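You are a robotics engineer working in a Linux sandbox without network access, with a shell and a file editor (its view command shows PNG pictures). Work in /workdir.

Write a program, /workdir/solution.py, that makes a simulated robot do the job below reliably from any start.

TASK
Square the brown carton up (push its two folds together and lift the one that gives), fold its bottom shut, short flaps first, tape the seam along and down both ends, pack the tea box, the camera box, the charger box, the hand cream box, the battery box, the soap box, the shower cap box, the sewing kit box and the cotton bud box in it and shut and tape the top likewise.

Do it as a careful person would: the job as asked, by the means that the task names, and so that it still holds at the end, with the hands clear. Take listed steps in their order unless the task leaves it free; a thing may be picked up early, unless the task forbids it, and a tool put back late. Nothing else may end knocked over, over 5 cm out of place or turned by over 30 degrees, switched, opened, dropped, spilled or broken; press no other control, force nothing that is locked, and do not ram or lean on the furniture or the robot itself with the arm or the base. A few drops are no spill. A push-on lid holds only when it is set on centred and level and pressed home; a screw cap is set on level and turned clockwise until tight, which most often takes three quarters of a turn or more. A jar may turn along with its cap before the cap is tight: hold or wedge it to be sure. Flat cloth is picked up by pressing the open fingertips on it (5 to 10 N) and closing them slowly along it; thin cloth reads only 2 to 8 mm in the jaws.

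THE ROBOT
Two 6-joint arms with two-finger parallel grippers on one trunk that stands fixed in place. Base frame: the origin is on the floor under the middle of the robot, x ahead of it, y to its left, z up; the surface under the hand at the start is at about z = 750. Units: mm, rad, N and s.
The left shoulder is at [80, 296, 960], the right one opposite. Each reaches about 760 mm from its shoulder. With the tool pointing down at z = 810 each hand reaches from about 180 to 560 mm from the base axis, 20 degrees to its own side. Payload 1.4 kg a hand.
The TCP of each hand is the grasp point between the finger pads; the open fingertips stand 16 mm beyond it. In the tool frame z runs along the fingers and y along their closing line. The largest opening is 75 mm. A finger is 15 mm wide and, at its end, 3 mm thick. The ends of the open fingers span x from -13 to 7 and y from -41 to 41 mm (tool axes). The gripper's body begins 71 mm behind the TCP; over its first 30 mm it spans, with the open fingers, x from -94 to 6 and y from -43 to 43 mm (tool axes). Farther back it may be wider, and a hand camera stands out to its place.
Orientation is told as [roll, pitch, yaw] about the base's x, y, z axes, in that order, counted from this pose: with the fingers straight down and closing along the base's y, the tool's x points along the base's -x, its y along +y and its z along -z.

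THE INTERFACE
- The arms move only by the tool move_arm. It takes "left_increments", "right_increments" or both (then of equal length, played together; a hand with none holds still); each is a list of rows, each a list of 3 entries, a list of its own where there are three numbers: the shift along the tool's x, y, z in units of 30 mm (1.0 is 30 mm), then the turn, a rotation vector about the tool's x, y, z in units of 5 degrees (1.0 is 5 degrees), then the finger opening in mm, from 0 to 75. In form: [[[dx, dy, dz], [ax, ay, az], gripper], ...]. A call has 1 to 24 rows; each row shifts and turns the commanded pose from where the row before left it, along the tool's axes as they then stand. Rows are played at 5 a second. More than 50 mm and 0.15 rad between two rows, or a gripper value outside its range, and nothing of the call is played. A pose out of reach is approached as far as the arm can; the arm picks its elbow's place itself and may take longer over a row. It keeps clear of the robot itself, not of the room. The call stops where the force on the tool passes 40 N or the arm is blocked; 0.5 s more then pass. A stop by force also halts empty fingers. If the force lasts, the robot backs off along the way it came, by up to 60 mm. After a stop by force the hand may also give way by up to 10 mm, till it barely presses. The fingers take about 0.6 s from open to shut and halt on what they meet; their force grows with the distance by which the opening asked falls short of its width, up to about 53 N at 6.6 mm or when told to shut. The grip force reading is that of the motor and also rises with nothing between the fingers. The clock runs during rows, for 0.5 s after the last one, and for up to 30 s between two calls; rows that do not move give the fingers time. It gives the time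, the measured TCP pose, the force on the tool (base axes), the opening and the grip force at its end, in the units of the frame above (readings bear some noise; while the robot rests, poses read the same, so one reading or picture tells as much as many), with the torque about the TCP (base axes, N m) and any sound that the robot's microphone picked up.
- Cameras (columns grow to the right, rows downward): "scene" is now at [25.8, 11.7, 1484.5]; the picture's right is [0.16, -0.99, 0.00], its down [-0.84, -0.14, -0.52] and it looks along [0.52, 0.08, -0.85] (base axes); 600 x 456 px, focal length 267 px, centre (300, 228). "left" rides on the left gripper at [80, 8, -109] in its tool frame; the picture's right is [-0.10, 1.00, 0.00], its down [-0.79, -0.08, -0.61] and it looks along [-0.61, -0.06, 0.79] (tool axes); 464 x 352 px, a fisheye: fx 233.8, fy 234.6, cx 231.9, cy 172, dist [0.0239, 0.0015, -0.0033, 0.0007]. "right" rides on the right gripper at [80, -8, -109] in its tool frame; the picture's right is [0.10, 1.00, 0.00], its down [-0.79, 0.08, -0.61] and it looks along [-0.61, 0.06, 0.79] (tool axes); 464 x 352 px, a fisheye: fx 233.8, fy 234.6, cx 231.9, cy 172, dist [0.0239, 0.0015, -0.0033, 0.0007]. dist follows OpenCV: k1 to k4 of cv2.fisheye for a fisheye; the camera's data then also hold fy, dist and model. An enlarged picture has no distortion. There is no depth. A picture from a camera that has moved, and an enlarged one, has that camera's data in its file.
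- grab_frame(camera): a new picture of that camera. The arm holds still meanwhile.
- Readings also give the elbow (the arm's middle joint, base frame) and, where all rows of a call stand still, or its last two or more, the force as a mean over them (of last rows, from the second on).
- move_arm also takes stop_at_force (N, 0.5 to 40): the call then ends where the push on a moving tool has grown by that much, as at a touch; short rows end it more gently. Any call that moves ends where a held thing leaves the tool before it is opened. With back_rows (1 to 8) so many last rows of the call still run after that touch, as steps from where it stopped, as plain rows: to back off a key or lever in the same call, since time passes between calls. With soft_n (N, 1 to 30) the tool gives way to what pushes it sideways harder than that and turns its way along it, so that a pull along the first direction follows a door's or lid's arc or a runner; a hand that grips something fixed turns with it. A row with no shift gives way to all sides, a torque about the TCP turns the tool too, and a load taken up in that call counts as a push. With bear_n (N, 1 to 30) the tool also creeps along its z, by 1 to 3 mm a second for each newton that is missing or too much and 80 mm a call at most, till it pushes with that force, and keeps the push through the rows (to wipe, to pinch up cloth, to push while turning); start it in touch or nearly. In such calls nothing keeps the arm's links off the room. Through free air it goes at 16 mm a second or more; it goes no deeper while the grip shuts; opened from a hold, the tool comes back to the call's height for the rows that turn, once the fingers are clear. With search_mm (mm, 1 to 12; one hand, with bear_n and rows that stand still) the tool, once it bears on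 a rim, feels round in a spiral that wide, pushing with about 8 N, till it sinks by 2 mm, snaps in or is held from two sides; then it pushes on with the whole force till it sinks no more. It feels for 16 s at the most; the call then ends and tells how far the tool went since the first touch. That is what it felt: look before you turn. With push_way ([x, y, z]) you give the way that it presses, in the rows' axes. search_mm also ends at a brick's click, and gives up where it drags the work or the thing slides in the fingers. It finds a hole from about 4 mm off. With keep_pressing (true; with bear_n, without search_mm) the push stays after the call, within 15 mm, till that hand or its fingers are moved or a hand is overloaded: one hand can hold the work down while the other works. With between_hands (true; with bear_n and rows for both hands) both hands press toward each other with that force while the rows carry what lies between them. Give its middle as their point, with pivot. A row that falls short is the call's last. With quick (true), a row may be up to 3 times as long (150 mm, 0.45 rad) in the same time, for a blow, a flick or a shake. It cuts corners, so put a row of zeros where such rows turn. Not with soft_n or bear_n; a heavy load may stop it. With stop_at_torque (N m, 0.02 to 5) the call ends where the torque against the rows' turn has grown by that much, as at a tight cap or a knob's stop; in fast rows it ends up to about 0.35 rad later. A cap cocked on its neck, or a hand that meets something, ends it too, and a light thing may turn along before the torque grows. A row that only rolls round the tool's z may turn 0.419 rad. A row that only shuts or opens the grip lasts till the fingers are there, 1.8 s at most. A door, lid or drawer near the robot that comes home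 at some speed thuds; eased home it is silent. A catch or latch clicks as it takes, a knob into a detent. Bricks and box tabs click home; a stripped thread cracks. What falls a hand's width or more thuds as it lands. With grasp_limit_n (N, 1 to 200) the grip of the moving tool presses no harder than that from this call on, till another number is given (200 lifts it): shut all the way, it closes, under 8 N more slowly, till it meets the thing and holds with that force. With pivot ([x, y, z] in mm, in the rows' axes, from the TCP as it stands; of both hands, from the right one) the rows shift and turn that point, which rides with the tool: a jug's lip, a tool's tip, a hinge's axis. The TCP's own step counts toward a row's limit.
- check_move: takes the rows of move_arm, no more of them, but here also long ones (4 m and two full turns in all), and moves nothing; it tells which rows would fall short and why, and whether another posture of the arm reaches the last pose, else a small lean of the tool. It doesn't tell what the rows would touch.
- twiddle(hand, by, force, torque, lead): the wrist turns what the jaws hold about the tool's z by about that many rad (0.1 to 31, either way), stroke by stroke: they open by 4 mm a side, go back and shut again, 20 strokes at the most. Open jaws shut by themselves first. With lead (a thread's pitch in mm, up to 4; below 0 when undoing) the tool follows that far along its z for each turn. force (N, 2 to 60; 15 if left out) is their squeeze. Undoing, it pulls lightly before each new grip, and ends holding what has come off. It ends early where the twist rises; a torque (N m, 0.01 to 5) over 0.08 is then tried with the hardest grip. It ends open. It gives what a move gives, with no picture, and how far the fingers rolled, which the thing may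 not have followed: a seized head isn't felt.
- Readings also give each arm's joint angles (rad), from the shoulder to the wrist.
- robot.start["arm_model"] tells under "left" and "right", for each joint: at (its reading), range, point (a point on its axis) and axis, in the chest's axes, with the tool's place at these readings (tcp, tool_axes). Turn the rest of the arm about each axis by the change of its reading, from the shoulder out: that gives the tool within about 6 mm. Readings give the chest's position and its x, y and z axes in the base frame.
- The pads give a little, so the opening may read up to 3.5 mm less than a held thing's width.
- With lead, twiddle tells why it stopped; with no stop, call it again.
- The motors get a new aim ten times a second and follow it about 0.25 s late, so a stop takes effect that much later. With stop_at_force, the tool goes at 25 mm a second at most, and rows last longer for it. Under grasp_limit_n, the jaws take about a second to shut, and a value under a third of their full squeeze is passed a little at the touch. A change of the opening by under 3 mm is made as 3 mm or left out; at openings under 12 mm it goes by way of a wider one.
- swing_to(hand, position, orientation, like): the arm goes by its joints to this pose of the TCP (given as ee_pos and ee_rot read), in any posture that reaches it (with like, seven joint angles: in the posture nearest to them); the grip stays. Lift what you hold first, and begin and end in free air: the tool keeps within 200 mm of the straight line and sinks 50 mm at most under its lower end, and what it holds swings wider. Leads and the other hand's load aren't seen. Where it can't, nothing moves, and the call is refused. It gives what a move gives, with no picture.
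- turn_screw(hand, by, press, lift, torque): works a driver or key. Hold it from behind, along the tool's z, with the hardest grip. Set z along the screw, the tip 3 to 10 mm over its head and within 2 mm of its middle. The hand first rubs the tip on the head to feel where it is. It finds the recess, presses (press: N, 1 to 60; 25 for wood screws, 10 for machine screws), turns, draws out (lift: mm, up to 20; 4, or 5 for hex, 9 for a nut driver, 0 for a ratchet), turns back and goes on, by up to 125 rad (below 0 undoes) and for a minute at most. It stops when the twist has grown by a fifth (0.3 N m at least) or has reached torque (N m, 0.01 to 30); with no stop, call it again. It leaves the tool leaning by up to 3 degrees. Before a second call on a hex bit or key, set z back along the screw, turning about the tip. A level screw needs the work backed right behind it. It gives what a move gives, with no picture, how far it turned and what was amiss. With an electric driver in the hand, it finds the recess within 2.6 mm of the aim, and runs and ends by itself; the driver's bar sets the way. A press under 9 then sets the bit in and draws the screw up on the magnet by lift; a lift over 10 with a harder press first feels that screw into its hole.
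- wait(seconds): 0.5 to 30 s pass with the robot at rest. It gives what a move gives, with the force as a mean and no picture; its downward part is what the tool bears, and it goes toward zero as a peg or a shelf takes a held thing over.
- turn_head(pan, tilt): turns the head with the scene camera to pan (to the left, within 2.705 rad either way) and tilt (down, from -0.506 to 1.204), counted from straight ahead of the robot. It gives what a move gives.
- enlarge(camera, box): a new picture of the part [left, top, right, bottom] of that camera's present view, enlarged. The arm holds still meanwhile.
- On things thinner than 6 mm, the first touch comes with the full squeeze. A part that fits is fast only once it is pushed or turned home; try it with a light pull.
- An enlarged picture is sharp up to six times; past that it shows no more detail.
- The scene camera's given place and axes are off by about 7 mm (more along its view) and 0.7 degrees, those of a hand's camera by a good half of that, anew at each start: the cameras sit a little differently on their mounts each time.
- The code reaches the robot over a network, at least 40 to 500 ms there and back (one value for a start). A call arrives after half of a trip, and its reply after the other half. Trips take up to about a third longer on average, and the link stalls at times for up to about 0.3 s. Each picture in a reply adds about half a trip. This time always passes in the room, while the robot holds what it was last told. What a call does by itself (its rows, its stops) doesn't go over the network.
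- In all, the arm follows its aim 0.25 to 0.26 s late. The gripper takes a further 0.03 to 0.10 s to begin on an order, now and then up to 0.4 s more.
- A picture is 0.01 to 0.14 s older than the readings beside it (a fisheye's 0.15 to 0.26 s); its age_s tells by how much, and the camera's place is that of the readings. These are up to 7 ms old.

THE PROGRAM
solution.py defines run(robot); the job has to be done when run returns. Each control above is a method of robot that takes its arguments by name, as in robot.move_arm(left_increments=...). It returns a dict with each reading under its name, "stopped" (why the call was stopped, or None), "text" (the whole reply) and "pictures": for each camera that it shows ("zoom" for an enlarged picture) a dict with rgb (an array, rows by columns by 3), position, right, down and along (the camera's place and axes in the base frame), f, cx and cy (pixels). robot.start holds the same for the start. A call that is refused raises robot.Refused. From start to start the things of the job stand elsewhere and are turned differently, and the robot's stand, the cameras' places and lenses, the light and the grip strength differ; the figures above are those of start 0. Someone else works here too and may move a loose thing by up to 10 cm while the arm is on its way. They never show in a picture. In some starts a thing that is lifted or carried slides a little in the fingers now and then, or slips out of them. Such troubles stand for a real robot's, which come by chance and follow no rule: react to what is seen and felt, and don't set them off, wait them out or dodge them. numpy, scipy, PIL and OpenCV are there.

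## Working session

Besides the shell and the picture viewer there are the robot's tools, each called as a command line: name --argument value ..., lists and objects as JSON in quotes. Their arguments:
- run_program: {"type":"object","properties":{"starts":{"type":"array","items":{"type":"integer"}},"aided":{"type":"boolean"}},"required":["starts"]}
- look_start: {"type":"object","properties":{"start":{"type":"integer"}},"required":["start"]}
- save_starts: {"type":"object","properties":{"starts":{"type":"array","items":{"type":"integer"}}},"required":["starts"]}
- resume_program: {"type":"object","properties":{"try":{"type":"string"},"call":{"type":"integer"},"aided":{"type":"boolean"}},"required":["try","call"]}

Start 0 reads:
t: 0.0
left_ee_pos: [320.0, 230.7, 1007.0]
left_ee_rot: [-0.009, -0.004, -0.002]
left_wrist_force: [-0.5, 0.0, 0.0]
left_wrist_torque: [0.0, 0.0, -0.02]
left_opening: 75.1
left_gripper_force: 0.0
left_joint angles: [0.22, 0.15, 0.0, 1.555, 1.431, 1.562, 0.22]
left_elbow: [117.9, 286.9, 1221.1]
right_ee_pos: [318.9, -92.8, 970.7]
right_ee_rot: [0.009, 0.005, 0.005]
right_wrist_force: [-0.6, -0.4, -0.5]
right_wrist_torque: [-0.01, 0.02, 0.0]
right_opening: 75.1
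right_gripper_force: 0.0
right_joint angles: [0.595, 0.367, 0.0, 1.428, 1.347, 1.56, 0.592]
right_elbow: [155.0, -235.9, 1206.0]
chest position: [0.3, 0.1, 960.1]
chest axes: [[1.0, 0.0, 0.0], [0.0, 1.0, 0.0], [0.0, 0.0, 1.0]]
head pan, tilt: [0.161, 1.019]
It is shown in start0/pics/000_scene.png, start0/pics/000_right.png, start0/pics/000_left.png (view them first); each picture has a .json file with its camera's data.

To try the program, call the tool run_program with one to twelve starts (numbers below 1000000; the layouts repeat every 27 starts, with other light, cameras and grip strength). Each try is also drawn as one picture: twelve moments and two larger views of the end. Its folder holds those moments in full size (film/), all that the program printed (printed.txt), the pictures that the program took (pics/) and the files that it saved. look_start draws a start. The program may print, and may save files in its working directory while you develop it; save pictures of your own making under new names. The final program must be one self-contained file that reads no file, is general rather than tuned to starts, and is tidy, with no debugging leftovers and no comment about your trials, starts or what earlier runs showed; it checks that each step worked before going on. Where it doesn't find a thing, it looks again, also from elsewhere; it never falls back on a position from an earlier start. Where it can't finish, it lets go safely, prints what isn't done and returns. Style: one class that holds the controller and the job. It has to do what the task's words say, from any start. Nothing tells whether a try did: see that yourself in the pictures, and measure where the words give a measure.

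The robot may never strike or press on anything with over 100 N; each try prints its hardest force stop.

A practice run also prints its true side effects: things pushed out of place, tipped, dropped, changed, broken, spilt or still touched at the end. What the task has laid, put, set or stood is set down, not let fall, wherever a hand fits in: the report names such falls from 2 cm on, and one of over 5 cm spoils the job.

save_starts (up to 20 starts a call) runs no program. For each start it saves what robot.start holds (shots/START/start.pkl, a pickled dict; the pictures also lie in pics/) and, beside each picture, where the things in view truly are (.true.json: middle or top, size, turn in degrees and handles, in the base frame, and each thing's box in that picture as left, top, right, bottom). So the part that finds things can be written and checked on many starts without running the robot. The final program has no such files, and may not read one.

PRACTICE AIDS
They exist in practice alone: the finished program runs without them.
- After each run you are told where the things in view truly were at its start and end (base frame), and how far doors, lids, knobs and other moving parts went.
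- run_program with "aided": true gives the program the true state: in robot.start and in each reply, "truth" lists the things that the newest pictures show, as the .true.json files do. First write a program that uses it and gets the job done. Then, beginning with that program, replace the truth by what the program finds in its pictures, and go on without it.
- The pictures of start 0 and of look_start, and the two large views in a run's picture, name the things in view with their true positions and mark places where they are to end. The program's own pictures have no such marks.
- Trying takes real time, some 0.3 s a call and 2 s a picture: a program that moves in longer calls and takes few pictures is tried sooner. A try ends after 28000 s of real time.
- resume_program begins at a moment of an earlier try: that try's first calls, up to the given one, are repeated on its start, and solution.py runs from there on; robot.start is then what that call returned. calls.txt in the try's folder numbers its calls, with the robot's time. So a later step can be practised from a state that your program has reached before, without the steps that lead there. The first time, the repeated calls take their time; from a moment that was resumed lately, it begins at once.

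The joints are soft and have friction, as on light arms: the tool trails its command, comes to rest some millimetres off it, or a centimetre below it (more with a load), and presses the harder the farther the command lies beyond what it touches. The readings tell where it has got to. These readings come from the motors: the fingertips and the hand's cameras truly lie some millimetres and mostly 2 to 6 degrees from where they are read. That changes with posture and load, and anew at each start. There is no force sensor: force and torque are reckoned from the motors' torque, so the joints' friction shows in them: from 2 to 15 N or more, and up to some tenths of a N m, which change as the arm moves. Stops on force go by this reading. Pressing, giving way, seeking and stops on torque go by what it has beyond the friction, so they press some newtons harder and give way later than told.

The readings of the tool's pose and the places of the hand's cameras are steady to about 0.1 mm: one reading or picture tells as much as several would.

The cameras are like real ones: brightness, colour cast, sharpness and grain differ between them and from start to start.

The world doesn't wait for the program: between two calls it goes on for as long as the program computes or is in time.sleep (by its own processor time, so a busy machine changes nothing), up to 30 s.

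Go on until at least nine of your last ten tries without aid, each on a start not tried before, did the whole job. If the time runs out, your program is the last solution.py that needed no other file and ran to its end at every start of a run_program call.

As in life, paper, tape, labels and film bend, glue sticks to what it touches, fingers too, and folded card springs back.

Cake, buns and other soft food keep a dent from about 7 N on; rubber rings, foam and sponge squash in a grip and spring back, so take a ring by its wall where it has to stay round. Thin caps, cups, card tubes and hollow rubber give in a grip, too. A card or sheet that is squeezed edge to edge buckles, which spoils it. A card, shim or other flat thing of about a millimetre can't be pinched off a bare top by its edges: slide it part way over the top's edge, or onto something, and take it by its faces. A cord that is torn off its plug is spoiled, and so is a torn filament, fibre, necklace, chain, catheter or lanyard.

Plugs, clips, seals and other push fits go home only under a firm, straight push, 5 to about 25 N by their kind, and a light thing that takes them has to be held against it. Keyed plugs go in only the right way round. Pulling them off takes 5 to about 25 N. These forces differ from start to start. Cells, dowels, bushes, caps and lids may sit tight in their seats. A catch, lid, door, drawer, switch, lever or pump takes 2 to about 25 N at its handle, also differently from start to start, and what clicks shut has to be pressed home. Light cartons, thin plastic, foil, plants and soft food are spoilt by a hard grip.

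```bash
cd /workdir; ls -laR . | head -50; cat start0/pics/*.json | head -150; nproc; free -g
```

```text
.:
total 16
drwxr-xr-x  4 agent agent 4096 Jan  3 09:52 .
drwxr-xr-x 22 root  root  4096 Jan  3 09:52 ..
drwxr-xr-x  2 agent agent 4096 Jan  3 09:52 pics
drwxr-xr-x  3 agent agent 4096 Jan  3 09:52 start0

./pics:
total 8
drwxr-xr-x 2 agent agent 4096 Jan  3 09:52 .
drwxr-xr-x 4 agent agent 4096 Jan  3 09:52 ..

./start0:
total 12
drwxr-xr-x 3 agent agent 4096 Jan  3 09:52 .
drwxr-xr-x 4 agent agent 4096 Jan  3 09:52 ..
drwxr-xr-x 2 agent agent 4096 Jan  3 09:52 pics

./start0/pics:
total 804
drwxr-xr-x 2 agent agent   4096 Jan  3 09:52 .
drwxr-xr-x 3 agent agent   4096 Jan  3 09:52 ..
-rw-r--r-- 1 agent agent    273 Jan  1  1970 000_left.json
-rw-r--r-- 1 agent agent 243810 Jan  1  1970 000_left.png
-rw-r--r-- 1 agent agent    272 Jan  1  1970 000_right.json
-rw-r--r-- 1 agent agent 216528 Jan  1  1970 000_right.png
-rw-r--r-- 1 agent agent    194 Jan  1  1970 000_scene.json
-rw-r--r-- 1 agent agent 338098 Jan  1  1970 000_scene.png
{"position": [240.9, 239.5, 1115.1], "right": [0.0992, 0.995, -0.0095], "down": [0.7851, -0.0725, 0.6151], "along": [0.6114, -0.0685, -0.7884], "f": 233.8, "cx": 231.9, "cy": 172.0, "fy": 234.6, "dist": [0.0239, 0.0015, -0.0033, 0.0007], "model": "fisheye", "age_s": 0.169}{"position": [239.4, -102.1, 1081.4], "right": [-0.1012, 0.9948, 0.0083], "down": [0.7898, 0.0752, 0.6088], "along": [0.605, 0.0682, -0.7934], "f": 233.8, "cx": 231.9, "cy": 172.0, "fy": 234.6, "dist": [0.0239, 0.0015, -0.0033, 0.0007], "model": "fisheye", "age_s": 0.217}{"position": [25.8, 11.7, 1484.5], "right": [0.1604, -0.9871, 0.0], "down": [-0.8405, -0.1366, -0.5243], "along": [0.5175, 0.0841, -0.8515], "f": 267.2, "cx": 300.0, "cy": 228.0, "age_s": 0.046}2
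               total        used        free      shared  buff/cache   available
Mem:               3           0           3           0           0           3
Swap:              0           0           0
```

View /workdir/start0/pics/000_scene.png

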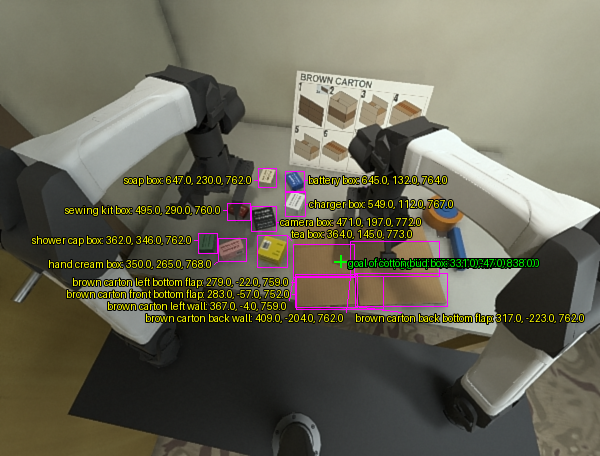

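View /workdir/start0/pics/000_right.png

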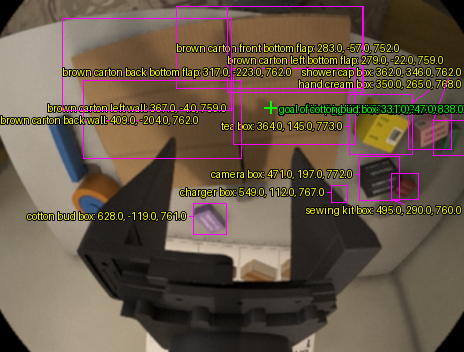

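View /workdir/start0/pics/000_left.png

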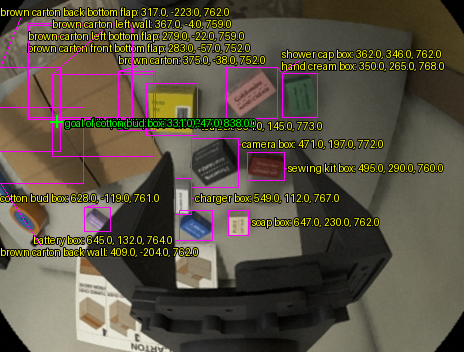

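save_starts --starts '[0,1,2,3,4,5,6,7,8,9,10,11,12,13]'

```text
shots/0: start.pkl, pics/000_scene.true.json, pics/000_right.true.json, pics/000_left.true.json
shots/1: start.pkl, pics/000_scene.true.json, pics/000_right.true.json, pics/000_left.true.json
shots/2: start.pkl, pics/000_scene.true.json, pics/000_right.true.json, pics/000_left.true.json
shots/3: start.pkl, pics/000_scene.true.json, pics/000_right.true.json, pics/000_left.true.json
shots/4: start.pkl, pics/000_scene.true.json, pics/000_right.true.json, pics/000_left.true.json
shots/5: start.pkl, pics/000_scene.true.json, pics/000_right.true.json, pics/000_left.true.json
shots/6: start.pkl, pics/000_scene.true.json, pics/000_right.true.json, pics/000_left.true.json
shots/7: start.pkl, pics/000_scene.true.json, pics/000_right.true.json, pics/000_left.true.json
shots/8: start.pkl, pics/000_scene.true.json, pics/000_right.true.json, pics/000_left.true.json
shots/9: start.pkl, pics/000_scene.true.json, pics/000_right.true.json, pics/000_left.true.json
shots/10: start.pkl, pics/000_scene.true.json, pics/000_right.true.json, pics/000_left.true.json
shots/11: start.pkl, pics/000_scene.true.json, pics/000_right.true.json, pics/000_left.true.json
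shots/12: start.pkl, pics/000_scene.true.json, pics/000_right.true.json, pics/000_left.true.json
shots/13: start.pkl, pics/000_scene.true.json, pics/000_right.true.json, pics/000_left.true.json
```

look_start --start 1

```text
t: 0.0
left_ee_pos: [332.3, 212.0, 970.4]
left_ee_rot: [0.012, 0.011, -0.003]
left_wrist_force: [1.1, 0.2, 0.4]
left_wrist_torque: [0.0, -0.02, 0.0]
left_opening: 75.0
left_gripper_force: 0.1
left_joint angles: [0.276, 0.227, 0.0, 1.611, 1.318, 1.58, 0.272]
left_elbow: [135.9, 278.2, 1217.0]
right_ee_pos: [272.0, -448.6, 968.4]
right_ee_rot: [-0.007, 0.012, -0.004]
right_wrist_force: [-0.3, 0.0, -0.2]
right_wrist_torque: [0.01, 0.01, 0.0]
right_opening: 75.0
right_gripper_force: 0.1
right_joint angles: [-0.518, 0.098, 0.0, 1.77, 1.279, 1.583, -0.517]
right_elbow: [99.9, -323.1, 1223.0]
chest position: [0.1, -0.0, 959.9]
chest axes: [[1.0, -0.0004, 0.0], [0.0004, 1.0, 0.0], [0.0, 0.0, 1.0]]
head pan, tilt: [0.035, 1.04]
pictures: runs/002_start1/pics/000_scene.png, runs/002_start1/pics/000_right.png, runs/002_start1/pics/000_left.png
```

```bash
cd /workdir; cat shots/0/pics/000_scene.true.json | python3 -m json.tool --compact | sed 's/},{/},\n{/g'; python3 -c "
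import pickle
d=pickle.load(open('shots/0/start.pkl','rb'))
for k,v in d.items():
    if k!='pictures': print(k,':',v)
print({k:{kk:(vv if kk!='rgb' else vv.shape) for kk,vv in v.items()} for k,v in d['pictures'].items()})
"
```

```text
{"time_s":0.0,"things":[{"name":"brown carton","centre":[375.0,-38.0,752.0],"size":[240.0,101.0,4.0],"yaw":-78.0,"tilt":0,"foot_top_z":[750.0,753.0]},
{"name":"tea box","centre":[364.0,145.0,773.0],"size":[66.0,46.0,62.0],"yaw":-100.0,"tilt":90,"foot_top_z":[750.0,796.0],"box":[257,235,287,267]},
{"name":"brown carton inside","top":[331.0,-47.0,838.0],"size":[228.0,158.0],"yaw":-78.0},
{"name":"camera box","centre":[471.0,197.0,772.0],"size":[66.0,50.0,45.0],"yaw":-64.0,"tilt":0,"foot_top_z":[750.0,795.0],"box":[251,206,276,231]},
{"name":"charger box","centre":[549.0,112.0,767.0],"size":[64.0,48.0,34.0],"yaw":169.0,"tilt":0,"foot_top_z":[750.0,784.0],"box":[285,191,305,216]},
{"name":"hand cream box","centre":[350.0,265.0,768.0],"size":[68.0,36.0,36.0],"yaw":124.0,"tilt":0,"foot_top_z":[750.0,786.0],"box":[218,238,246,261]},
{"name":"battery box","centre":[645.0,132.0,764.0],"size":[60.0,45.0,28.0],"yaw":36.0,"tilt":0,"foot_top_z":[750.0,778.0],"box":[285,171,304,192]},
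{"name":"soap box","centre":[647.0,230.0,762.0],"size":[62.0,44.0,24.0],"yaw":177.0,"tilt":0,"foot_top_z":[750.0,774.0],"box":[258,168,276,187]},
{"name":"shower cap box","centre":[362.0,346.0,762.0],"size":[56.0,42.0,24.0],"yaw":-168.0,"tilt":0,"foot_top_z":[750.0,774.0],"box":[198,233,217,253]},
{"name":"sewing kit box","centre":[495.0,290.0,760.0],"size":[60.0,40.0,20.0],"yaw":75.0,"tilt":0,"foot_top_z":[750.0,770.0],"box":[227,203,250,220]},
{"name":"cotton bud box","centre":[628.0,-119.0,761.0],"size":[68.0,40.0,22.0],"yaw":-148.0,"tilt":0,"foot_top_z":[750.0,772.0]},
{"name":"brown carton front bottom flap","centre":[283.0,-57.0,752.0],"handles":[[241.0,-26.0,752.0]],"moves":"turns","axis":[-0.2,0.98,0.0],"pivot":[325.0,-48.0,752.0],"now":0.0,"shut_open":[90.0,0.0],"box":[296,276,383,309]},
{"name":"brown carton left bottom flap","centre":[279.0,-22.0,759.0],"handles":[[251.0,-56.0,760.0]],"moves":"turns","axis":[0.2,-0.98,0.03],"pivot":[322.0,-13.0,759.0],"now":0.0,"shut_open":[90.0,0.0],"box":[295,274,357,307]},
{"name":"brown carton left wall","centre":[367.0,-4.0,759.0],"moves":"turns","axis":[-0.98,-0.2,0.0],"pivot":[385.0,-87.0,760.0],"now":2.0,"shut_open":[90.0,0.0],"box":[293,244,354,277]},
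{"name":"brown carton back bottom flap","centre":[317.0,-223.0,762.0],"handles":[[291.0,-269.0,762.0]],"moves":"turns","axis":[0.2,-0.98,0.0],"pivot":[359.0,-215.0,762.0],"now":0.0,"shut_open":[90.0,0.0],"box":[355,273,447,306]},
{"name":"brown carton back wall","centre":[409.0,-204.0,762.0],"moves":"turns","axis":[-0.98,-0.2,0.0],"pivot":[433.0,-322.0,760.0],"now":178.0,"shut_open":[90.0,0.0],"box":[350,241,439,276]}]}
stopped : None
text : t: 0.0
left_ee_pos: [320.0, 230.7, 1007.0]
left_ee_rot: [-0.009, -0.004, -0.002]
left_wrist_force: [-0.5, 0.0, 0.0]
left_wrist_torque: [0.0, 0.0, -0.02]
left_opening: 75.1
left_gripper_force: 0.0
left_joint angles: [0.22, 0.15, 0.0, 1.555, 1.431, 1.562, 0.22]
left_elbow: [117.9, 286.9, 1221.1]
right_ee_pos: [318.9, -92.8, 970.7]
right_ee_rot: [0.009, 0.005, 0.005]
right_wrist_force: [-0.6, -0.4, -0.5]
right_wrist_torque: [-0.01, 0.02, 0.0]
right_opening: 75.1
right_gripper_force: 0.0
right_joint angles: [0.595, 0.367, 0.0, 1.428, 1.347, 1.56, 0.592]
right_elbow: [155.0, -235.9, 1206.0]
chest position: [0.3, 0.1, 960.1]
chest axes: [[1.0, 0.0, 0.0], [0.0, 1.0, 0.0], [0.0, 0.0, 1.0]]
head pan, tilt: [0.161, 1.019]
t : 0.0
left_ee_pos : [320.0, 230.7, 1007.0]
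left_ee_rot : [-0.009, -0.004, -0.002]
left_wrist_force : [-0.5, 0.0, 0.0]
left_wrist_torque : [0.0, 0.0, -0.02]
left_opening : 75.1
left_gripper_force : 0.0
left_joint angles : [0.22, 0.15, 0.0, 1.555, 1.431, 1.562, 0.22]
left_elbow : [117.9, 286.9, 1221.1]
right_ee_pos : [318.9, -92.8, 970.7]
right_ee_rot : [0.009, 0.005, 0.005]
right_wrist_force : [-0.6, -0.4, -0.5]
right_wrist_torque : [-0.01, 0.02, 0.0]
right_opening : 75.1
right_gripper_force : 0.0
right_joint angles : [0.595, 0.367, 0.0, 1.428, 1.347, 1.56, 0.592]
right_elbow : [155.0, -235.9, 1206.0]
chest position : [0.3, 0.1, 960.1]
chest axes : [[1.0, 0.0, 0.0], [0.0, 1.0, 0.0], [0.0, 0.0, 1.0]]
head pan, tilt : [0.161, 1.019]
arm_model : {'left': {'at': [0.22026, 0.15027, 0.0, 1.55561, 1.43065, 1.56277, 0.21921], 'range': [[-2.58309, 3.01942], [-1.53589, 2.05949], [0.0, 0.0], [0.03491, 3.05433], [-1.53589, 1.53589], [0.03491, 3.10669], [-2.05949, 2.05949]], 'point': [[60.0, 300.0, -40.9], [79.5, 295.6, 0.0], [79.5, 295.6, 0.0], [118.1, 287.0, 261.0], [362.9, 232.2, 287.5], [401.8, 223.5, 213.7], [363.4, 231.8, 178.2]], 'axis': [[0.0, 0.0, -1.0], [0.2185, 0.9758, 0.0], [0.0, 0.0, 0.0], [0.2185, 0.9758, 0.0], [0.2185, 0.9758, 0.0], [0.9758, -0.2185, 0.005], [-0.0031, 0.009, 1.0]], 'slides': [False, False, False, False, False, False, False], 'tcp': [319.8, 230.7, 47.0], 'tool_axes': [[-1.0, 0.001, -0.0031], [0.001, 1.0, -0.009], [0.0031, -0.009, -1.0]]}, 'right': {'at': [0.59586, 0.36669, 0.0, 1.42733, 1.3467, 1.56102, 0.59132], 'range': [[-2.58309, 3.01942], [-1.53589, 2.05949], [0.0, 0.0], [0.03491, 3.05433], [-1.53589, 1.53589], [0.03491, 3.10669], [-2.05949, 2.05949]], 'point': [[60.0, -300.0, -40.9], [76.5, -288.8, 0.0], [76.5, -288.8, 0.0], [154.9, -235.6, 246.5], [363.6, -94.1, 250.8], [396.4, -71.9, 176.8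], [363.5, -93.8, 141.5]], 'axis': [[0.0, 0.0, 1.0], [-0.5612, 0.8277, 0.0], [0.0, 0.0, 0.0], [-0.5612, 0.8277, 0.0], [-0.5612, 0.8277, 0.0], [-0.8277, -0.5612, -0.001], [-0.0047, 0.0087, -1.0]], 'slides': [False, False, False, False, False, False, False], 'tcp': [318.9, -92.8, 10.7], 'tool_axes': [[-1.0, -0.0047, 0.0047], [-0.0046, 1.0, 0.0087], [-0.0047, 0.0087, -1.0]]}}
{'scene': {'position': array([  25.8,   11.7, 1484.5]), 'right': array([ 0.1604, -0.9871,  0.    ]), 'down': array([-0.8405, -0.1366, -0.5243]), 'along': array([ 0.5175,  0.0841, -0.8515]), 'f': 267.2, 'cx': 300.0, 'cy': 228.0, 'age_s': 0.046, 'rgb': (456, 600, 3)}, 'right': {'position': array([ 239.4, -102.1, 1081.4]), 'right': array([-0.1012,  0.9948,  0.0083]), 'down': array([0.7898, 0.0752, 0.6088]), 'along': array([ 0.605 ,  0.0682, -0.7934]), 'f': 233.8, 'cx': 231.9, 'cy': 172.0, 'fy': 234.6, 'dist': array([ 0.0239,  0.0015, -0.0033,  0.0007]), 'model': 'fisheye', 'age_s': 0.217, 'rgb': (352, 464, 3)}, 'left': {'position': array([ 240.9,  239.5, 1115.1]), 'right': array([ 0.0992,  0.995 , -0.0095]), 'down': array([ 0.7851, -0.0725,  0.6151]), 'along': array([ 0.6114, -0.0685, -0.7884]), 'f': 233.8, 'cx': 231.9, 'cy': 172.0, 'fy': 234.6, 'dist': array([ 0.0239,  0.0015, -0.0033,  0.0007]), 'model': 'fisheye', 'age_s': 0.169, 'rgb': (352, 464, 3)}}
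```

View /workdir/shots/0/pics/000_scene.png

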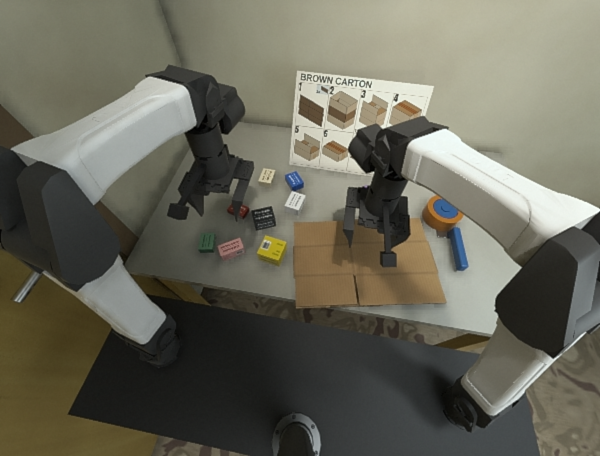

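```bash
cd /workdir; cat > solution.py <<'EOF'
import numpy as np, json, pickle
def run(robot):
    print(robot.start.get('truth'))
    print([m for m in dir(robot) if not m.startswith('_')])
    r = robot.swing_to(hand='right', position=[250,-480,1000], orientation=[0,0,0])
    print(r['text'])
    r = robot.swing_to(hand='left', position=[250,480,1000], orientation=[0,0,0])
    r = robot.grab_frame(camera='scene')
    print(r.get('truth'))
    for box in ([280,60,440,180],[280,65,360,125],[350,75,430,135],[280,115,360,175],[350,120,430,180],[400,180,500,280],[280,190,460,320],[190,160,310,270]):
        r = robot.enlarge(camera='scene', box=box)
    print(r['text'], {k:v for k,v in r['pictures']['zoom'].items() if k!='rgb'}, r['pictures']['zoom']['rgb'].shape)
EOF
```

```text
(no output)
```

run_program --starts '[0]' --aided true

```text
start 0: the program ran to its end; ended at 4 s after 11 calls; force stops 0; side effects: none; picture: runs/003_start0/film.png
truly, at the start (base frame, mm): brown carton middle [375.0, -38.0, 752.0], turned -78.0 degrees; tea box middle [364.0, 145.0, 773.0], turned -100.0 degrees; brown carton inside top [331.0, -47.0, 838.0], turned -78.0 degrees; camera box middle [471.0, 197.0, 772.0], turned -64.0 degrees; charger box middle [549.0, 112.0, 767.0], turned 169.0 degrees; hand cream box middle [350.0, 265.0, 768.0], turned 124.0 degrees; battery box middle [645.0, 132.0, 764.0], turned 36.0 degrees; soap box middle [647.0, 230.0, 762.0], turned 177.0 degrees; shower cap box middle [362.0, 346.0, 762.0], turned -168.0 degrees; sewing kit box middle [495.0, 290.0, 760.0], turned 75.0 degrees; cotton bud box middle [628.0, -119.0, 761.0], turned -148.0 degrees; brown carton front bottom flap middle [283.0, -57.0, 752.0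], turned to 0.0 degrees (shut 90.0, open 0.0); brown carton left bottom flap middle [279.0, -22.0, 759.0], turned to 0.0 degrees (shut 90.0, open 0.0); brown carton left wall middle [367.0, -4.0, 759.0], turned to 2.0 degrees (shut 90.0, open 0.0); brown carton back bottom flap middle [317.0, -223.0, 762.0], turned to 0.0 degrees (shut 90.0, open 0.0); brown carton back wall middle [409.0, -204.0, 762.0], turned to 178.0 degrees (shut 90.0, open 0.0)
truly, at the end (base frame, mm): brown carton middle [375.0, -38.0, 752.0], turned -78.0 degrees; tea box middle [364.0, 145.0, 773.0], turned -100.0 degrees; brown carton inside top [331.0, -47.0, 838.0], turned -78.0 degrees; camera box middle [471.0, 197.0, 772.0], turned -64.0 degrees; charger box middle [549.0, 112.0, 767.0], turned 169.0 degrees; hand cream box middle [350.0, 265.0, 768.0], turned 124.0 degrees; battery box middle [645.0, 132.0, 764.0], turned 36.0 degrees; soap box middle [647.0, 230.0, 762.0], turned 177.0 degrees; shower cap box middle [362.0, 346.0, 762.0], turned -168.0 degrees; sewing kit box middle [495.0, 290.0, 760.0], turned 75.0 degrees; cotton bud box middle [628.0, -119.0, 761.0], turned -148.0 degrees; brown carton back bottom flap middle [317.0, -223.0, 762.0], turned to 0.0 degrees (shut 90.0, open 0.0); brown carton back wall middle [409.0, -204.0, 762.0], turned to 178.0 degrees (shut 90.0, open 0.0); blue tape gun middle [550.0, -367.0, 779.0], turned 3.0 degrees
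truly, parts that move: brown carton front bottom flap turns from 90 (shut) to 0 (open) degrees: 0 at the start, 0 to 0 on the way, 0 at the end; brown carton left bottom flap turns from 90 (shut) to 0 (open) degrees: 0 at the start, 0 to 0 on the way, 0 at the end; brown carton left wall turns from 90 (shut) to 0 (open) degrees: 2 at the start, 2 to 2 on the way, 2 at the end; brown carton back bottom flap turns from 90 (shut) to 0 (open) degrees: 0 at the start, 0 to 0 on the way, 0 at the end; brown carton back wall turns from 90 (shut) to 0 (open) degrees: 178 at the start, 178 to 178 on the way, 178 at the end; brown carton left top flap turns from 90 (shut) to 0 (open) degrees: 0 at the start, 0 to 0 on the way, 0 at the end; brown carton front top flap turns from 90 (shut) to 0 (open) degrees: 0 at the start, 0 to 0 on the way, 0 at the end
 -0.0001, 0.0], [0.0001, 1.0, 0.0], [0.0, 0.0, 1.0]]
head pan, tilt: [0.161, 1.019]
[{'name': 'brown carton', 'centre': [375.0, -38.0, 752.0], 'size': [240.0, 101.0, 4.0], 'yaw': -78.0, 'tilt': 0, 'foot_top_z': [750.0, 753.0]}, {'name': 'tea box', 'centre': [364.0, 145.0, 773.0], 'size': [66.0, 46.0, 62.0], 'yaw': -100.0, 'tilt': 90, 'foot_top_z': [750.0, 796.0]}, {'name': 'brown carton inside', 'top': [331.0, -47.0, 838.0], 'size': [228.0, 158.0], 'yaw': -78.0}, {'name': 'camera box', 'centre': [471.0, 197.0, 772.0], 'size': [66.0, 50.0, 45.0], 'yaw': -64.0, 'tilt': 0, 'foot_top_z': [750.0, 795.0]}, {'name': 'charger box', 'centre': [549.0, 112.0, 767.0], 'size': [64.0, 48.0, 34.0], 'yaw': 169.0, 'tilt': 0, 'foot_top_z': [750.0, 784.0]}, {'name': 'hand cream box', 'centre': [350.0, 265.0, 768.0], 'size': [68.0, 36.0, 36.0], 'yaw': 124.0, 'tilt': 0, 'foot_top_z': [750.0, 786.0]}, {'name': 'battery box', 'centre': [645.0, 132.0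, 764.0], 'size': [60.0, 45.0, 28.0], 'yaw': 36.0, 'tilt': 0, 'foot_top_z': [750.0, 778.0]}, {'name': 'soap box', 'centre': [647.0, 230.0, 762.0], 'size': [62.0, 44.0, 24.0], 'yaw': 177.0, 'tilt': 0, 'foot_top_z': [750.0, 774.0]}, {'name': 'shower cap box', 'centre': [362.0, 346.0, 762.0], 'size': [56.0, 42.0, 24.0], 'yaw': -168.0, 'tilt': 0, 'foot_top_z': [750.0, 774.0]}, {'name': 'sewing kit box', 'centre': [495.0, 290.0, 760.0], 'size': [60.0, 40.0, 20.0], 'yaw': 75.0, 'tilt': 0, 'foot_top_z': [750.0, 770.0]}, {'name': 'cotton bud box', 'centre': [628.0, -119.0, 761.0], 'size': [68.0, 40.0, 22.0], 'yaw': -148.0, 'tilt': 0, 'foot_top_z': [750.0, 772.0]}, {'name': 'brown carton back bottom flap', 'centre': [317.0, -223.0, 762.0], 'handles': [[291.0, -269.0, 762.0]], 'moves': 'turns', 'axis': [0.2, -0.98, 0.0], 'pivot': [359.0, -215.0, 762.0], 'now': 0.0, 'shut_open': [90.0, 0.0]}, {'name': 'brown carton back wall', 'centre': [409.0, -204.0, 762.0], 'moves': 'turns', 'axis': [-0.98, -0.2, 0.0], 'pivot': [433.0, -322.0, 760.0], 'now': 178.0, 'shut_open': [90.0, 0.0]}, {'name': 'blue tape gun', 'centre': [550.0, -367.0, 779.0], 'size': [307.0, 125.0, 58.0], 'yaw': 3.0, 'tilt': 0, 'foot_top_z': [750.0, 808.0], 'handles': [[457.0, -390.0, 779.0]]}]
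4.14 times; it has an f, cx and cy of its own {'position': array([  25.8,   11.7, 1484.5]), 'right': array([ 0.1604, -0.9871,  0.    ]), 'down': array([-0.8405, -0.1366, -0.5243]), 'along': array([ 0.5175,  0.0841, -0.8515]), 'f': 1107.5, 'cx': 507.3, 'cy': 281.9, 'age_s': 0.033} (456, 600, 3)
```

```bash
cd /workdir; ls -R runs/003_start0; head -c 3000 runs/003_start0/printed.txt | tail -c 1200; cat runs/003_start0/calls.txt; grep -o "\['[a-z_', ]*'\]" runs/003_start0/printed.txt
```

```text
runs/003_start0:
calls.txt
film
film.png
pics
printed.txt
solution.py

runs/003_start0/film:
00_0s.png
01_0s.png
02_0s.png
03_3s.png
04_3s.png
05_3s.png
06_3s.png
07_3s.png
08_3s.png
09_4s.png
10_4s.png
11_4s.png

runs/003_start0/pics:
000_left.json
000_left.png
000_right.json
000_right.png
000_scene.json
000_scene.png
003_scene.json
003_scene.png
004_zoom.json
004_zoom.png
005_zoom.json
005_zoom.png
006_zoom.json
006_zoom.png
007_zoom.json
007_zoom.png
008_zoom.json
008_zoom.png
009_zoom.json
009_zoom.png
010_zoom.json
010_zoom.png
011_zoom.json
011_zoom.png
 [279.0, -22.0, 759.0], 'handles': [[251.0, -56.0, 760.0]], 'moves': 'turns', 'axis': [0.2, -0.98, 0.03], 'pivot': [322.0, -13.0, 759.0], 'now': 0.0, 'shut_open': [90.0, 0.0]}, {'name': 'brown carton left wall', 'centre': [367.0, -4.0, 759.0], 'moves': 'turns', 'axis': [-0.98, -0.2, 0.0], 'pivot': [385.0, -87.0, 760.0], 'now': 2.0, 'shut_open': [90.0, 0.0]}, {'name': 'brown carton back bottom flap', 'centre': [317.0, -223.0, 762.0], 'handles': [[291.0, -269.0, 762.0]], 'moves': 'turns', 'axis': [0.2, -0.98, 0.0], 'pivot': [359.0, -215.0, 762.0], 'now': 0.0, 'shut_open': [90.0, 0.0]}, {'name': 'brown carton back wall', 'centre': [409.0, -204.0, 762.0], 'moves': 'turns', 'axis': [-0.98, -0.2, 0.0], 'pivot': [433.0, -322.0, 760.0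], 'now': 178.0, 'shut_open': [90.0, 0.0]}]
['Refused', 'start']
t: 1.6
left_ee_pos: [320.1, 230.8, 1007.0]
left_ee_rot: [-0.009, -0.004, 0.0]
left_wrist_force: [0.9, 0.4, 0.2]
left_wrist_torque: [0.0, -0.05, 0.02]
left_opening: 75.1
left_gripper_force: 0.1
left_joint angles: [0.22, 0.15, 0.0, 1.555, 1.431, 1.562, 0.22]
left_elbow: [117.9, 286.9, 1221.1]
right_ee_pos: [253.1, -481.6, 999.0]
right_ee_rot: [-0.004, 0.0, 0.0]
right_wrist_force: [3.4, -2.0, 1.6]
r1 1.6 s swing_to
2 3.0 s swing_to
3 3.0 s grab_frame
4 3.2 s enlarge
5 3.3 s enlarge
6 3.5 s enlarge
7 3.6 s enlarge
8 3.8 s enlarge
9 3.9 s enlarge
10 4.0 s enlarge
11 4.2 s enlarge
```

View /workdir/runs/003_start0/film.png

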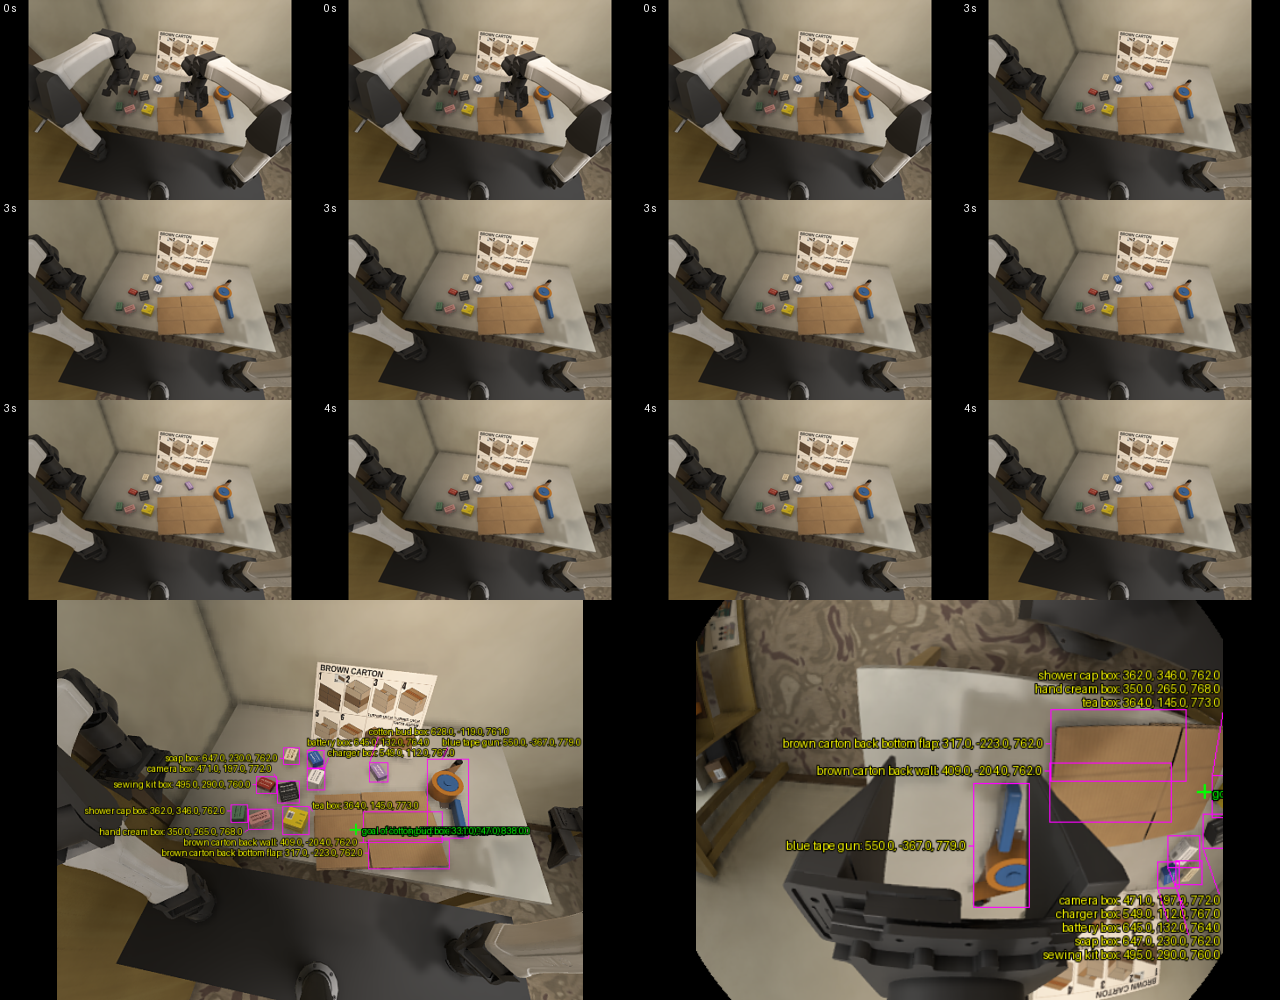

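View /workdir/runs/003_start0/pics/004_zoom.png

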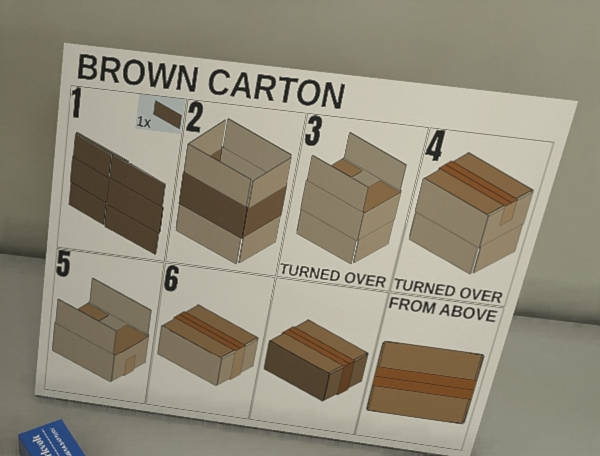

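```bash
cd /workdir; mkdir -p tmp; cat > mont.py <<'EOF'
import sys
from PIL import Image, ImageDraw
def mont(files, out, cols=2, scale=1.0, label=True):
    ims=[Image.open(f).convert('RGB') for f in files]
    ims=[i.resize((int(i.width*scale),int(i.height*scale)),Image.LANCZOS) if scale!=1 else i for i in ims]
    w=max(i.width for i in ims);h=max(i.height for i in ims)
    rows=(len(ims)+cols-1)//cols
    M=Image.new('RGB',(w*cols,h*rows))
    for k,i in enumerate(ims):
        M.paste(i,((k%cols)*w,(k//cols)*h))
        if label: ImageDraw.Draw(M).text(((k%cols)*w+3,(k//cols)*h+3),files[k].split('/')[-1][:-4],fill=(255,255,0))
    M.save(out)
if __name__=='__main__':
    mont(sys.argv[4:],sys.argv[1],int(sys.argv[2]),float(sys.argv[3]))
EOF
P=runs/003_start0/pics; python3 mont.py tmp/a.png 2 1 $P/005_zoom.png $P/006_zoom.png $P/007_zoom.png $P/008_zoom.png;  python3 mont.py tmp/b.png 2 1 $P/009_zoom.png $P/010_zoom.png $P/011_zoom.png $P/003_scene.png
```

```text
(no output)
```

View /workdir/tmp/a.png

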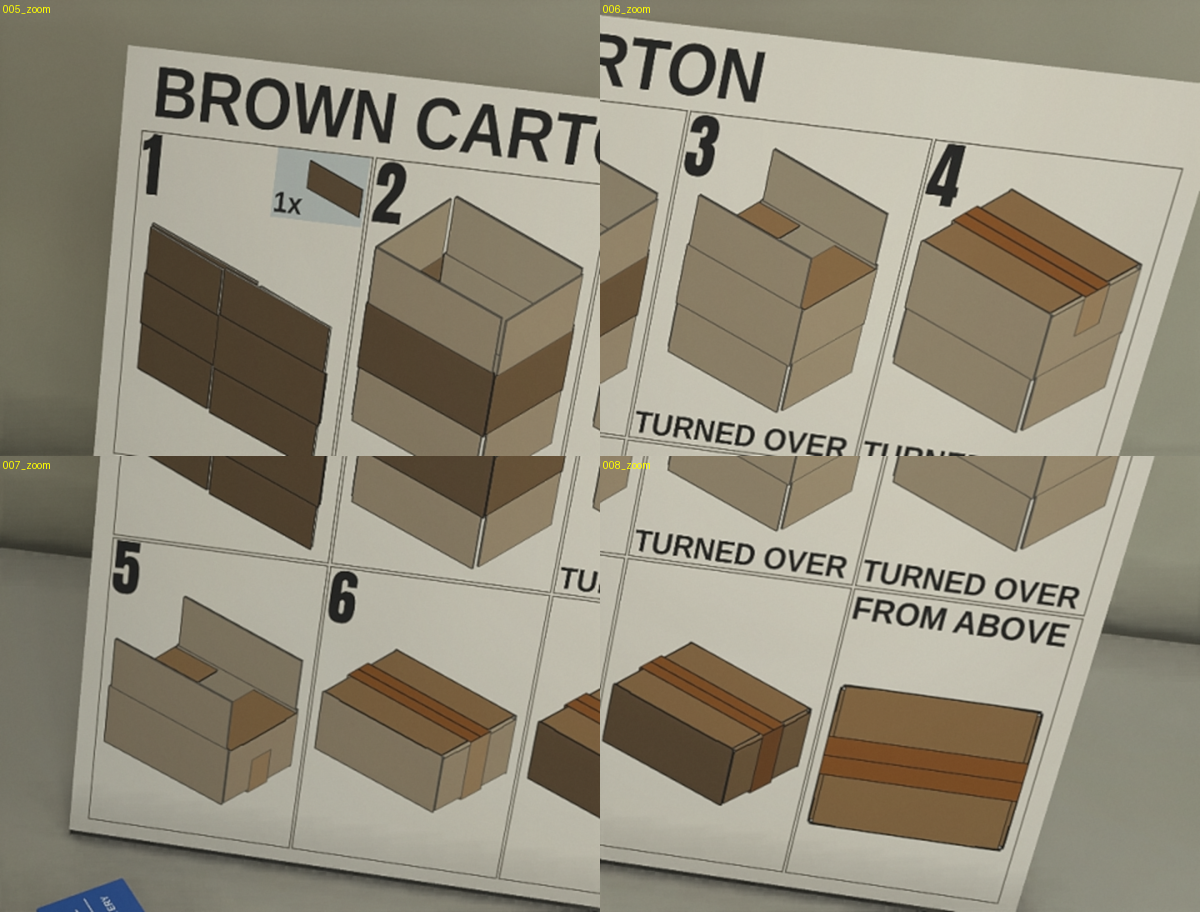

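View /workdir/tmp/b.png

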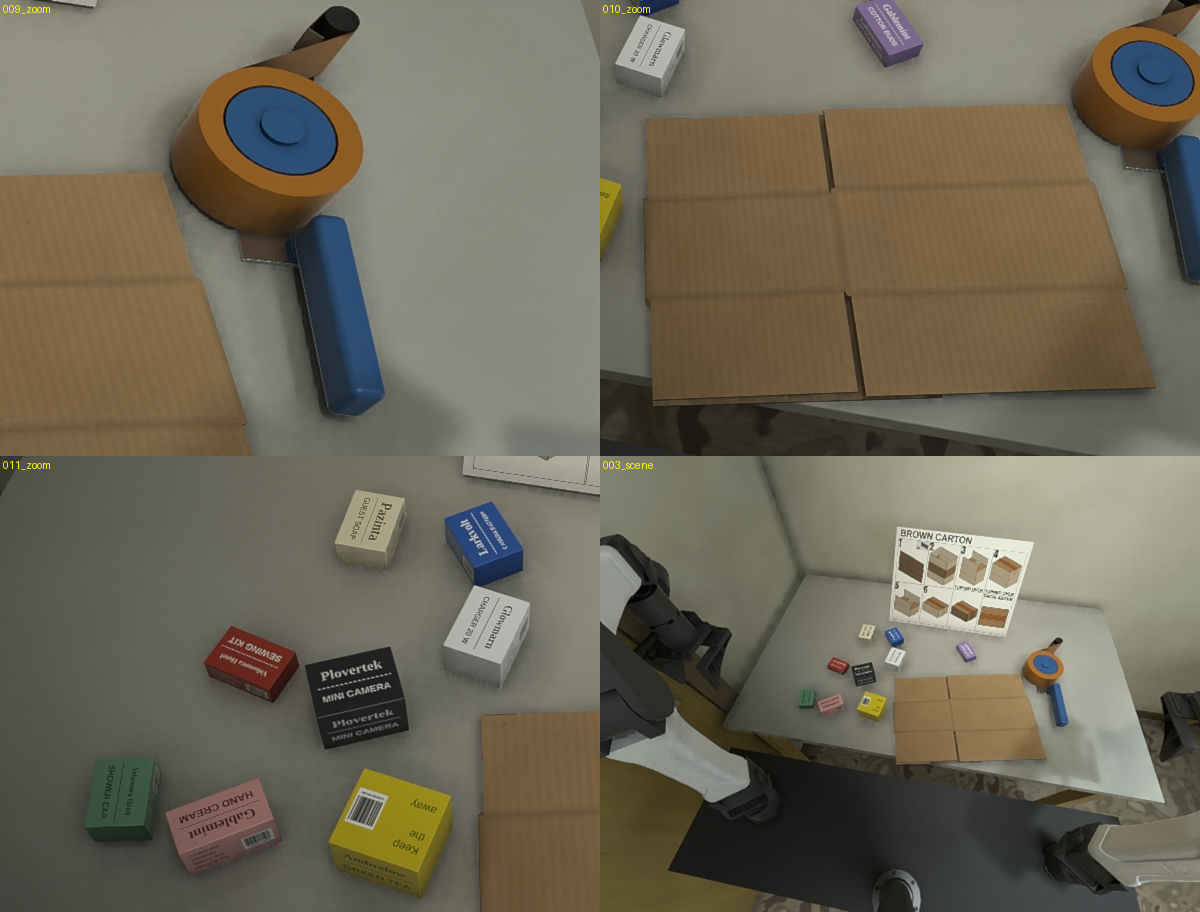

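save_starts --starts '[27,28,29,30,31,32,33,34]'

```text
shots/27: start.pkl, pics/000_scene.true.json, pics/000_right.true.json, pics/000_left.true.json
shots/28: start.pkl, pics/000_scene.true.json, pics/000_right.true.json, pics/000_left.true.json
shots/29: start.pkl, pics/000_scene.true.json, pics/000_right.true.json, pics/000_left.true.json
shots/30: start.pkl, pics/000_scene.true.json, pics/000_right.true.json, pics/000_left.true.json
shots/31: start.pkl, pics/000_scene.true.json, pics/000_right.true.json, pics/000_left.true.json
shots/32: start.pkl, pics/000_scene.true.json, pics/000_right.true.json, pics/000_left.true.json
shots/33: start.pkl, pics/000_scene.true.json, pics/000_right.true.json, pics/000_left.true.json
shots/34: start.pkl, pics/000_scene.true.json, pics/000_right.true.json, pics/000_left.true.json
```

```bash
cd /workdir; python3 mont.py tmp/a.png 3 0.8 $(for i in 1 2 3 4 5 6 7 8 9; do echo shots/$i/pics/000_scene.png; done); python3 - <<'EOF'
import json,glob
for s in range(14):
    T={}
    for c in ['scene','left','right']:
        for t in json.load(open(f'shots/{s}/pics/000_{c}.true.json'))['things']: T[t['name']]=t
    print('==',s)
    for n,t in T.items():
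        if 'size' in t: print('  ',n,t.get('centre',t.get('top')),t['size'],t['yaw'],t.get('tilt'),t.get('foot_top_z'),t.get('handles','')) if ('carton' in n or 'tape' in n or s<4) else None
EOF
```

```text
== 0
   brown carton [375.0, -38.0, 752.0] [240.0, 101.0, 4.0] -78.0 0 [750.0, 753.0] 
   tea box [364.0, 145.0, 773.0] [66.0, 46.0, 62.0] -100.0 90 [750.0, 796.0] 
   brown carton inside [331.0, -47.0, 838.0] [228.0, 158.0] -78.0 None None 
   camera box [471.0, 197.0, 772.0] [66.0, 50.0, 45.0] -64.0 0 [750.0, 795.0] 
   charger box [549.0, 112.0, 767.0] [64.0, 48.0, 34.0] 169.0 0 [750.0, 784.0] 
   hand cream box [350.0, 265.0, 768.0] [68.0, 36.0, 36.0] 124.0 0 [750.0, 786.0] 
   battery box [645.0, 132.0, 764.0] [60.0, 45.0, 28.0] 36.0 0 [750.0, 778.0] 
   soap box [647.0, 230.0, 762.0] [62.0, 44.0, 24.0] 177.0 0 [750.0, 774.0] 
   shower cap box [362.0, 346.0, 762.0] [56.0, 42.0, 24.0] -168.0 0 [750.0, 774.0] 
   sewing kit box [495.0, 290.0, 760.0] [60.0, 40.0, 20.0] 75.0 0 [750.0, 770.0] 
   cotton bud box [628.0, -119.0, 761.0] [68.0, 40.0, 22.0] -148.0 0 [750.0, 772.0] 
== 1
   brown carton [470.0, -60.0, 752.0] [240.0, 101.0, 4.0] -90.0 0 [750.0, 753.0] 
   tea box [409.0, 318.0, 773.0] [66.0, 46.0, 62.0] -147.0 90 [750.0, 796.0] 
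   brown carton inside [425.0, -60.0, 838.0] [228.0, 158.0] -90.0 None None 
   camera box [517.0, 304.0, 772.0] [66.0, 50.0, 45.0] 94.0 0 [750.0, 795.0] 
   charger box [616.0, 211.0, 767.0] [64.0, 48.0, 34.0] -134.0 0 [750.0, 784.0] 
   hand cream box [540.0, 130.0, 768.0] [68.0, 36.0, 36.0] -87.0 0 [750.0, 786.0] 
   battery box [711.0, -104.0, 764.0] [60.0, 45.0, 28.0] -3.0 0 [750.0, 778.0] 
   soap box [449.0, 214.0, 762.0] [62.0, 44.0, 24.0] 11.0 0 [750.0, 774.0] 
   shower cap box [713.0, 95.0, 762.0] [56.0, 42.0, 24.0] -14.0 0 [750.0, 774.0] 
   sewing kit box [340.0, 221.0, 760.0] [60.0, 40.0, 20.0] 140.0 0 [750.0, 770.0] 
   cotton bud box [660.0, -239.0, 761.0] [68.0, 40.0, 22.0] 65.0 0 [750.0, 772.0] 
   blue tape gun [488.0, -461.0, 779.0] [307.0, 125.0, 58.0] 2.0 0 [750.0, 808.0] [[395.0, -482.0, 779.0]]
== 2
   tea box [472.0, 274.0, 773.0] [66.0, 46.0, 62.0] 117.0 90 [750.0, 796.0] 
   brown carton inside [455.0, -137.0, 838.0] [228.0, 158.0] -83.0 None None 
   camera box [668.0, 70.0, 772.0] [66.0, 50.0, 45.0] 149.0 0 [750.0, 795.0] 
   charger box [589.0, 296.0, 767.0] [64.0, 48.0, 34.0] -136.0 0 [750.0, 784.0] 
   hand cream box [507.0, 61.0, 768.0] [68.0, 36.0, 36.0] 39.0 0 [750.0, 786.0] 
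   battery box [697.0, -161.0, 764.0] [60.0, 45.0, 28.0] -80.0 0 [750.0, 778.0] 
   soap box [404.0, 134.0, 762.0] [62.0, 44.0, 24.0] -99.0 0 [750.0, 774.0] 
   shower cap box [693.0, -30.0, 762.0] [56.0, 42.0, 24.0] 91.0 0 [750.0, 774.0] 
   sewing kit box [715.0, 159.0, 760.0] [60.0, 40.0, 20.0] 148.0 0 [750.0, 770.0] 
== 3
   tea box [506.0, 286.0, 773.0] [66.0, 46.0, 62.0] -179.0 90 [750.0, 796.0] 
   brown carton inside [412.0, -115.0, 838.0] [228.0, 158.0] -102.0 None None 
   camera box [460.0, 153.0, 772.0] [66.0, 50.0, 45.0] 124.0 0 [750.0, 795.0] 
   charger box [417.0, 258.0, 767.0] [64.0, 48.0, 34.0] 179.0 0 [750.0, 784.0] 
   hand cream box [543.0, 70.0, 768.0] [68.0, 36.0, 36.0] -103.0 0 [750.0, 786.0] 
   battery box [681.0, -39.0, 764.0] [60.0, 45.0, 28.0] -83.0 0 [750.0, 778.0] 
   soap box [344.0, 119.0, 762.0] [62.0, 44.0, 24.0] -110.0 0 [750.0, 774.0] 
   shower cap box [693.0, 107.0, 762.0] [56.0, 42.0, 24.0] -89.0 0 [750.0, 774.0] 
   sewing kit box [451.0, 62.0, 760.0] [60.0, 40.0, 20.0] -100.0 0 [750.0, 770.0] 
   cotton bud box [677.0, -156.0, 761.0] [68.0, 40.0, 22.0] -143.0 0 [750.0, 772.0] 
== 4
   brown carton [325.0, -192.0, 752.0] [240.0, 101.0, 4.0] -133.0 0 [750.0, 753.0] 
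   brown carton inside [293.0, -162.0, 838.0] [228.0, 158.0] -133.0 None None 
== 5
   brown carton inside [475.0, -110.0, 838.0] [228.0, 158.0] -90.0 None None 
== 6
   brown carton [481.0, -19.0, 752.0] [240.0, 101.0, 4.0] -75.0 0 [750.0, 753.0] 
   brown carton inside [438.0, -30.0, 838.0] [228.0, 158.0] -75.0 None None 
== 7
   brown carton [377.0, 15.0, 752.0] [240.0, 101.0, 4.0] -93.0 0 [750.0, 753.0] 
   brown carton inside [332.0, 18.0, 838.0] [228.0, 158.0] -93.0 None None 
== 8
   brown carton inside [398.0, -67.0, 838.0] [228.0, 158.0] -101.0 None None 
== 9
   brown carton [420.0, -10.0, 752.0] [240.0, 101.0, 4.0] -90.0 0 [750.0, 753.0] 
   brown carton inside [375.0, -10.0, 838.0] [228.0, 158.0] -90.0 None None 
== 10
   brown carton inside [482.0, -99.0, 838.0] [228.0, 158.0] -107.0 None None 
== 11
   brown carton [410.0, -70.0, 752.0] [240.0, 101.0, 4.0] -86.0 0 [750.0, 753.0] 
   brown carton inside [366.0, -74.0, 838.0] [228.0, 158.0] -86.0 None None 
== 12
   brown carton [389.0, -138.0, 752.0] [240.0, 101.0, 4.0] -95.0 0 [750.0, 753.0] 
   brown carton inside [345.0, -134.0, 838.0] [228.0, 158.0] -95.0 None None 
== 13
   brown carton inside [422.0, -104.0, 838.0] [228.0, 158.0] -86.0 None None 
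```

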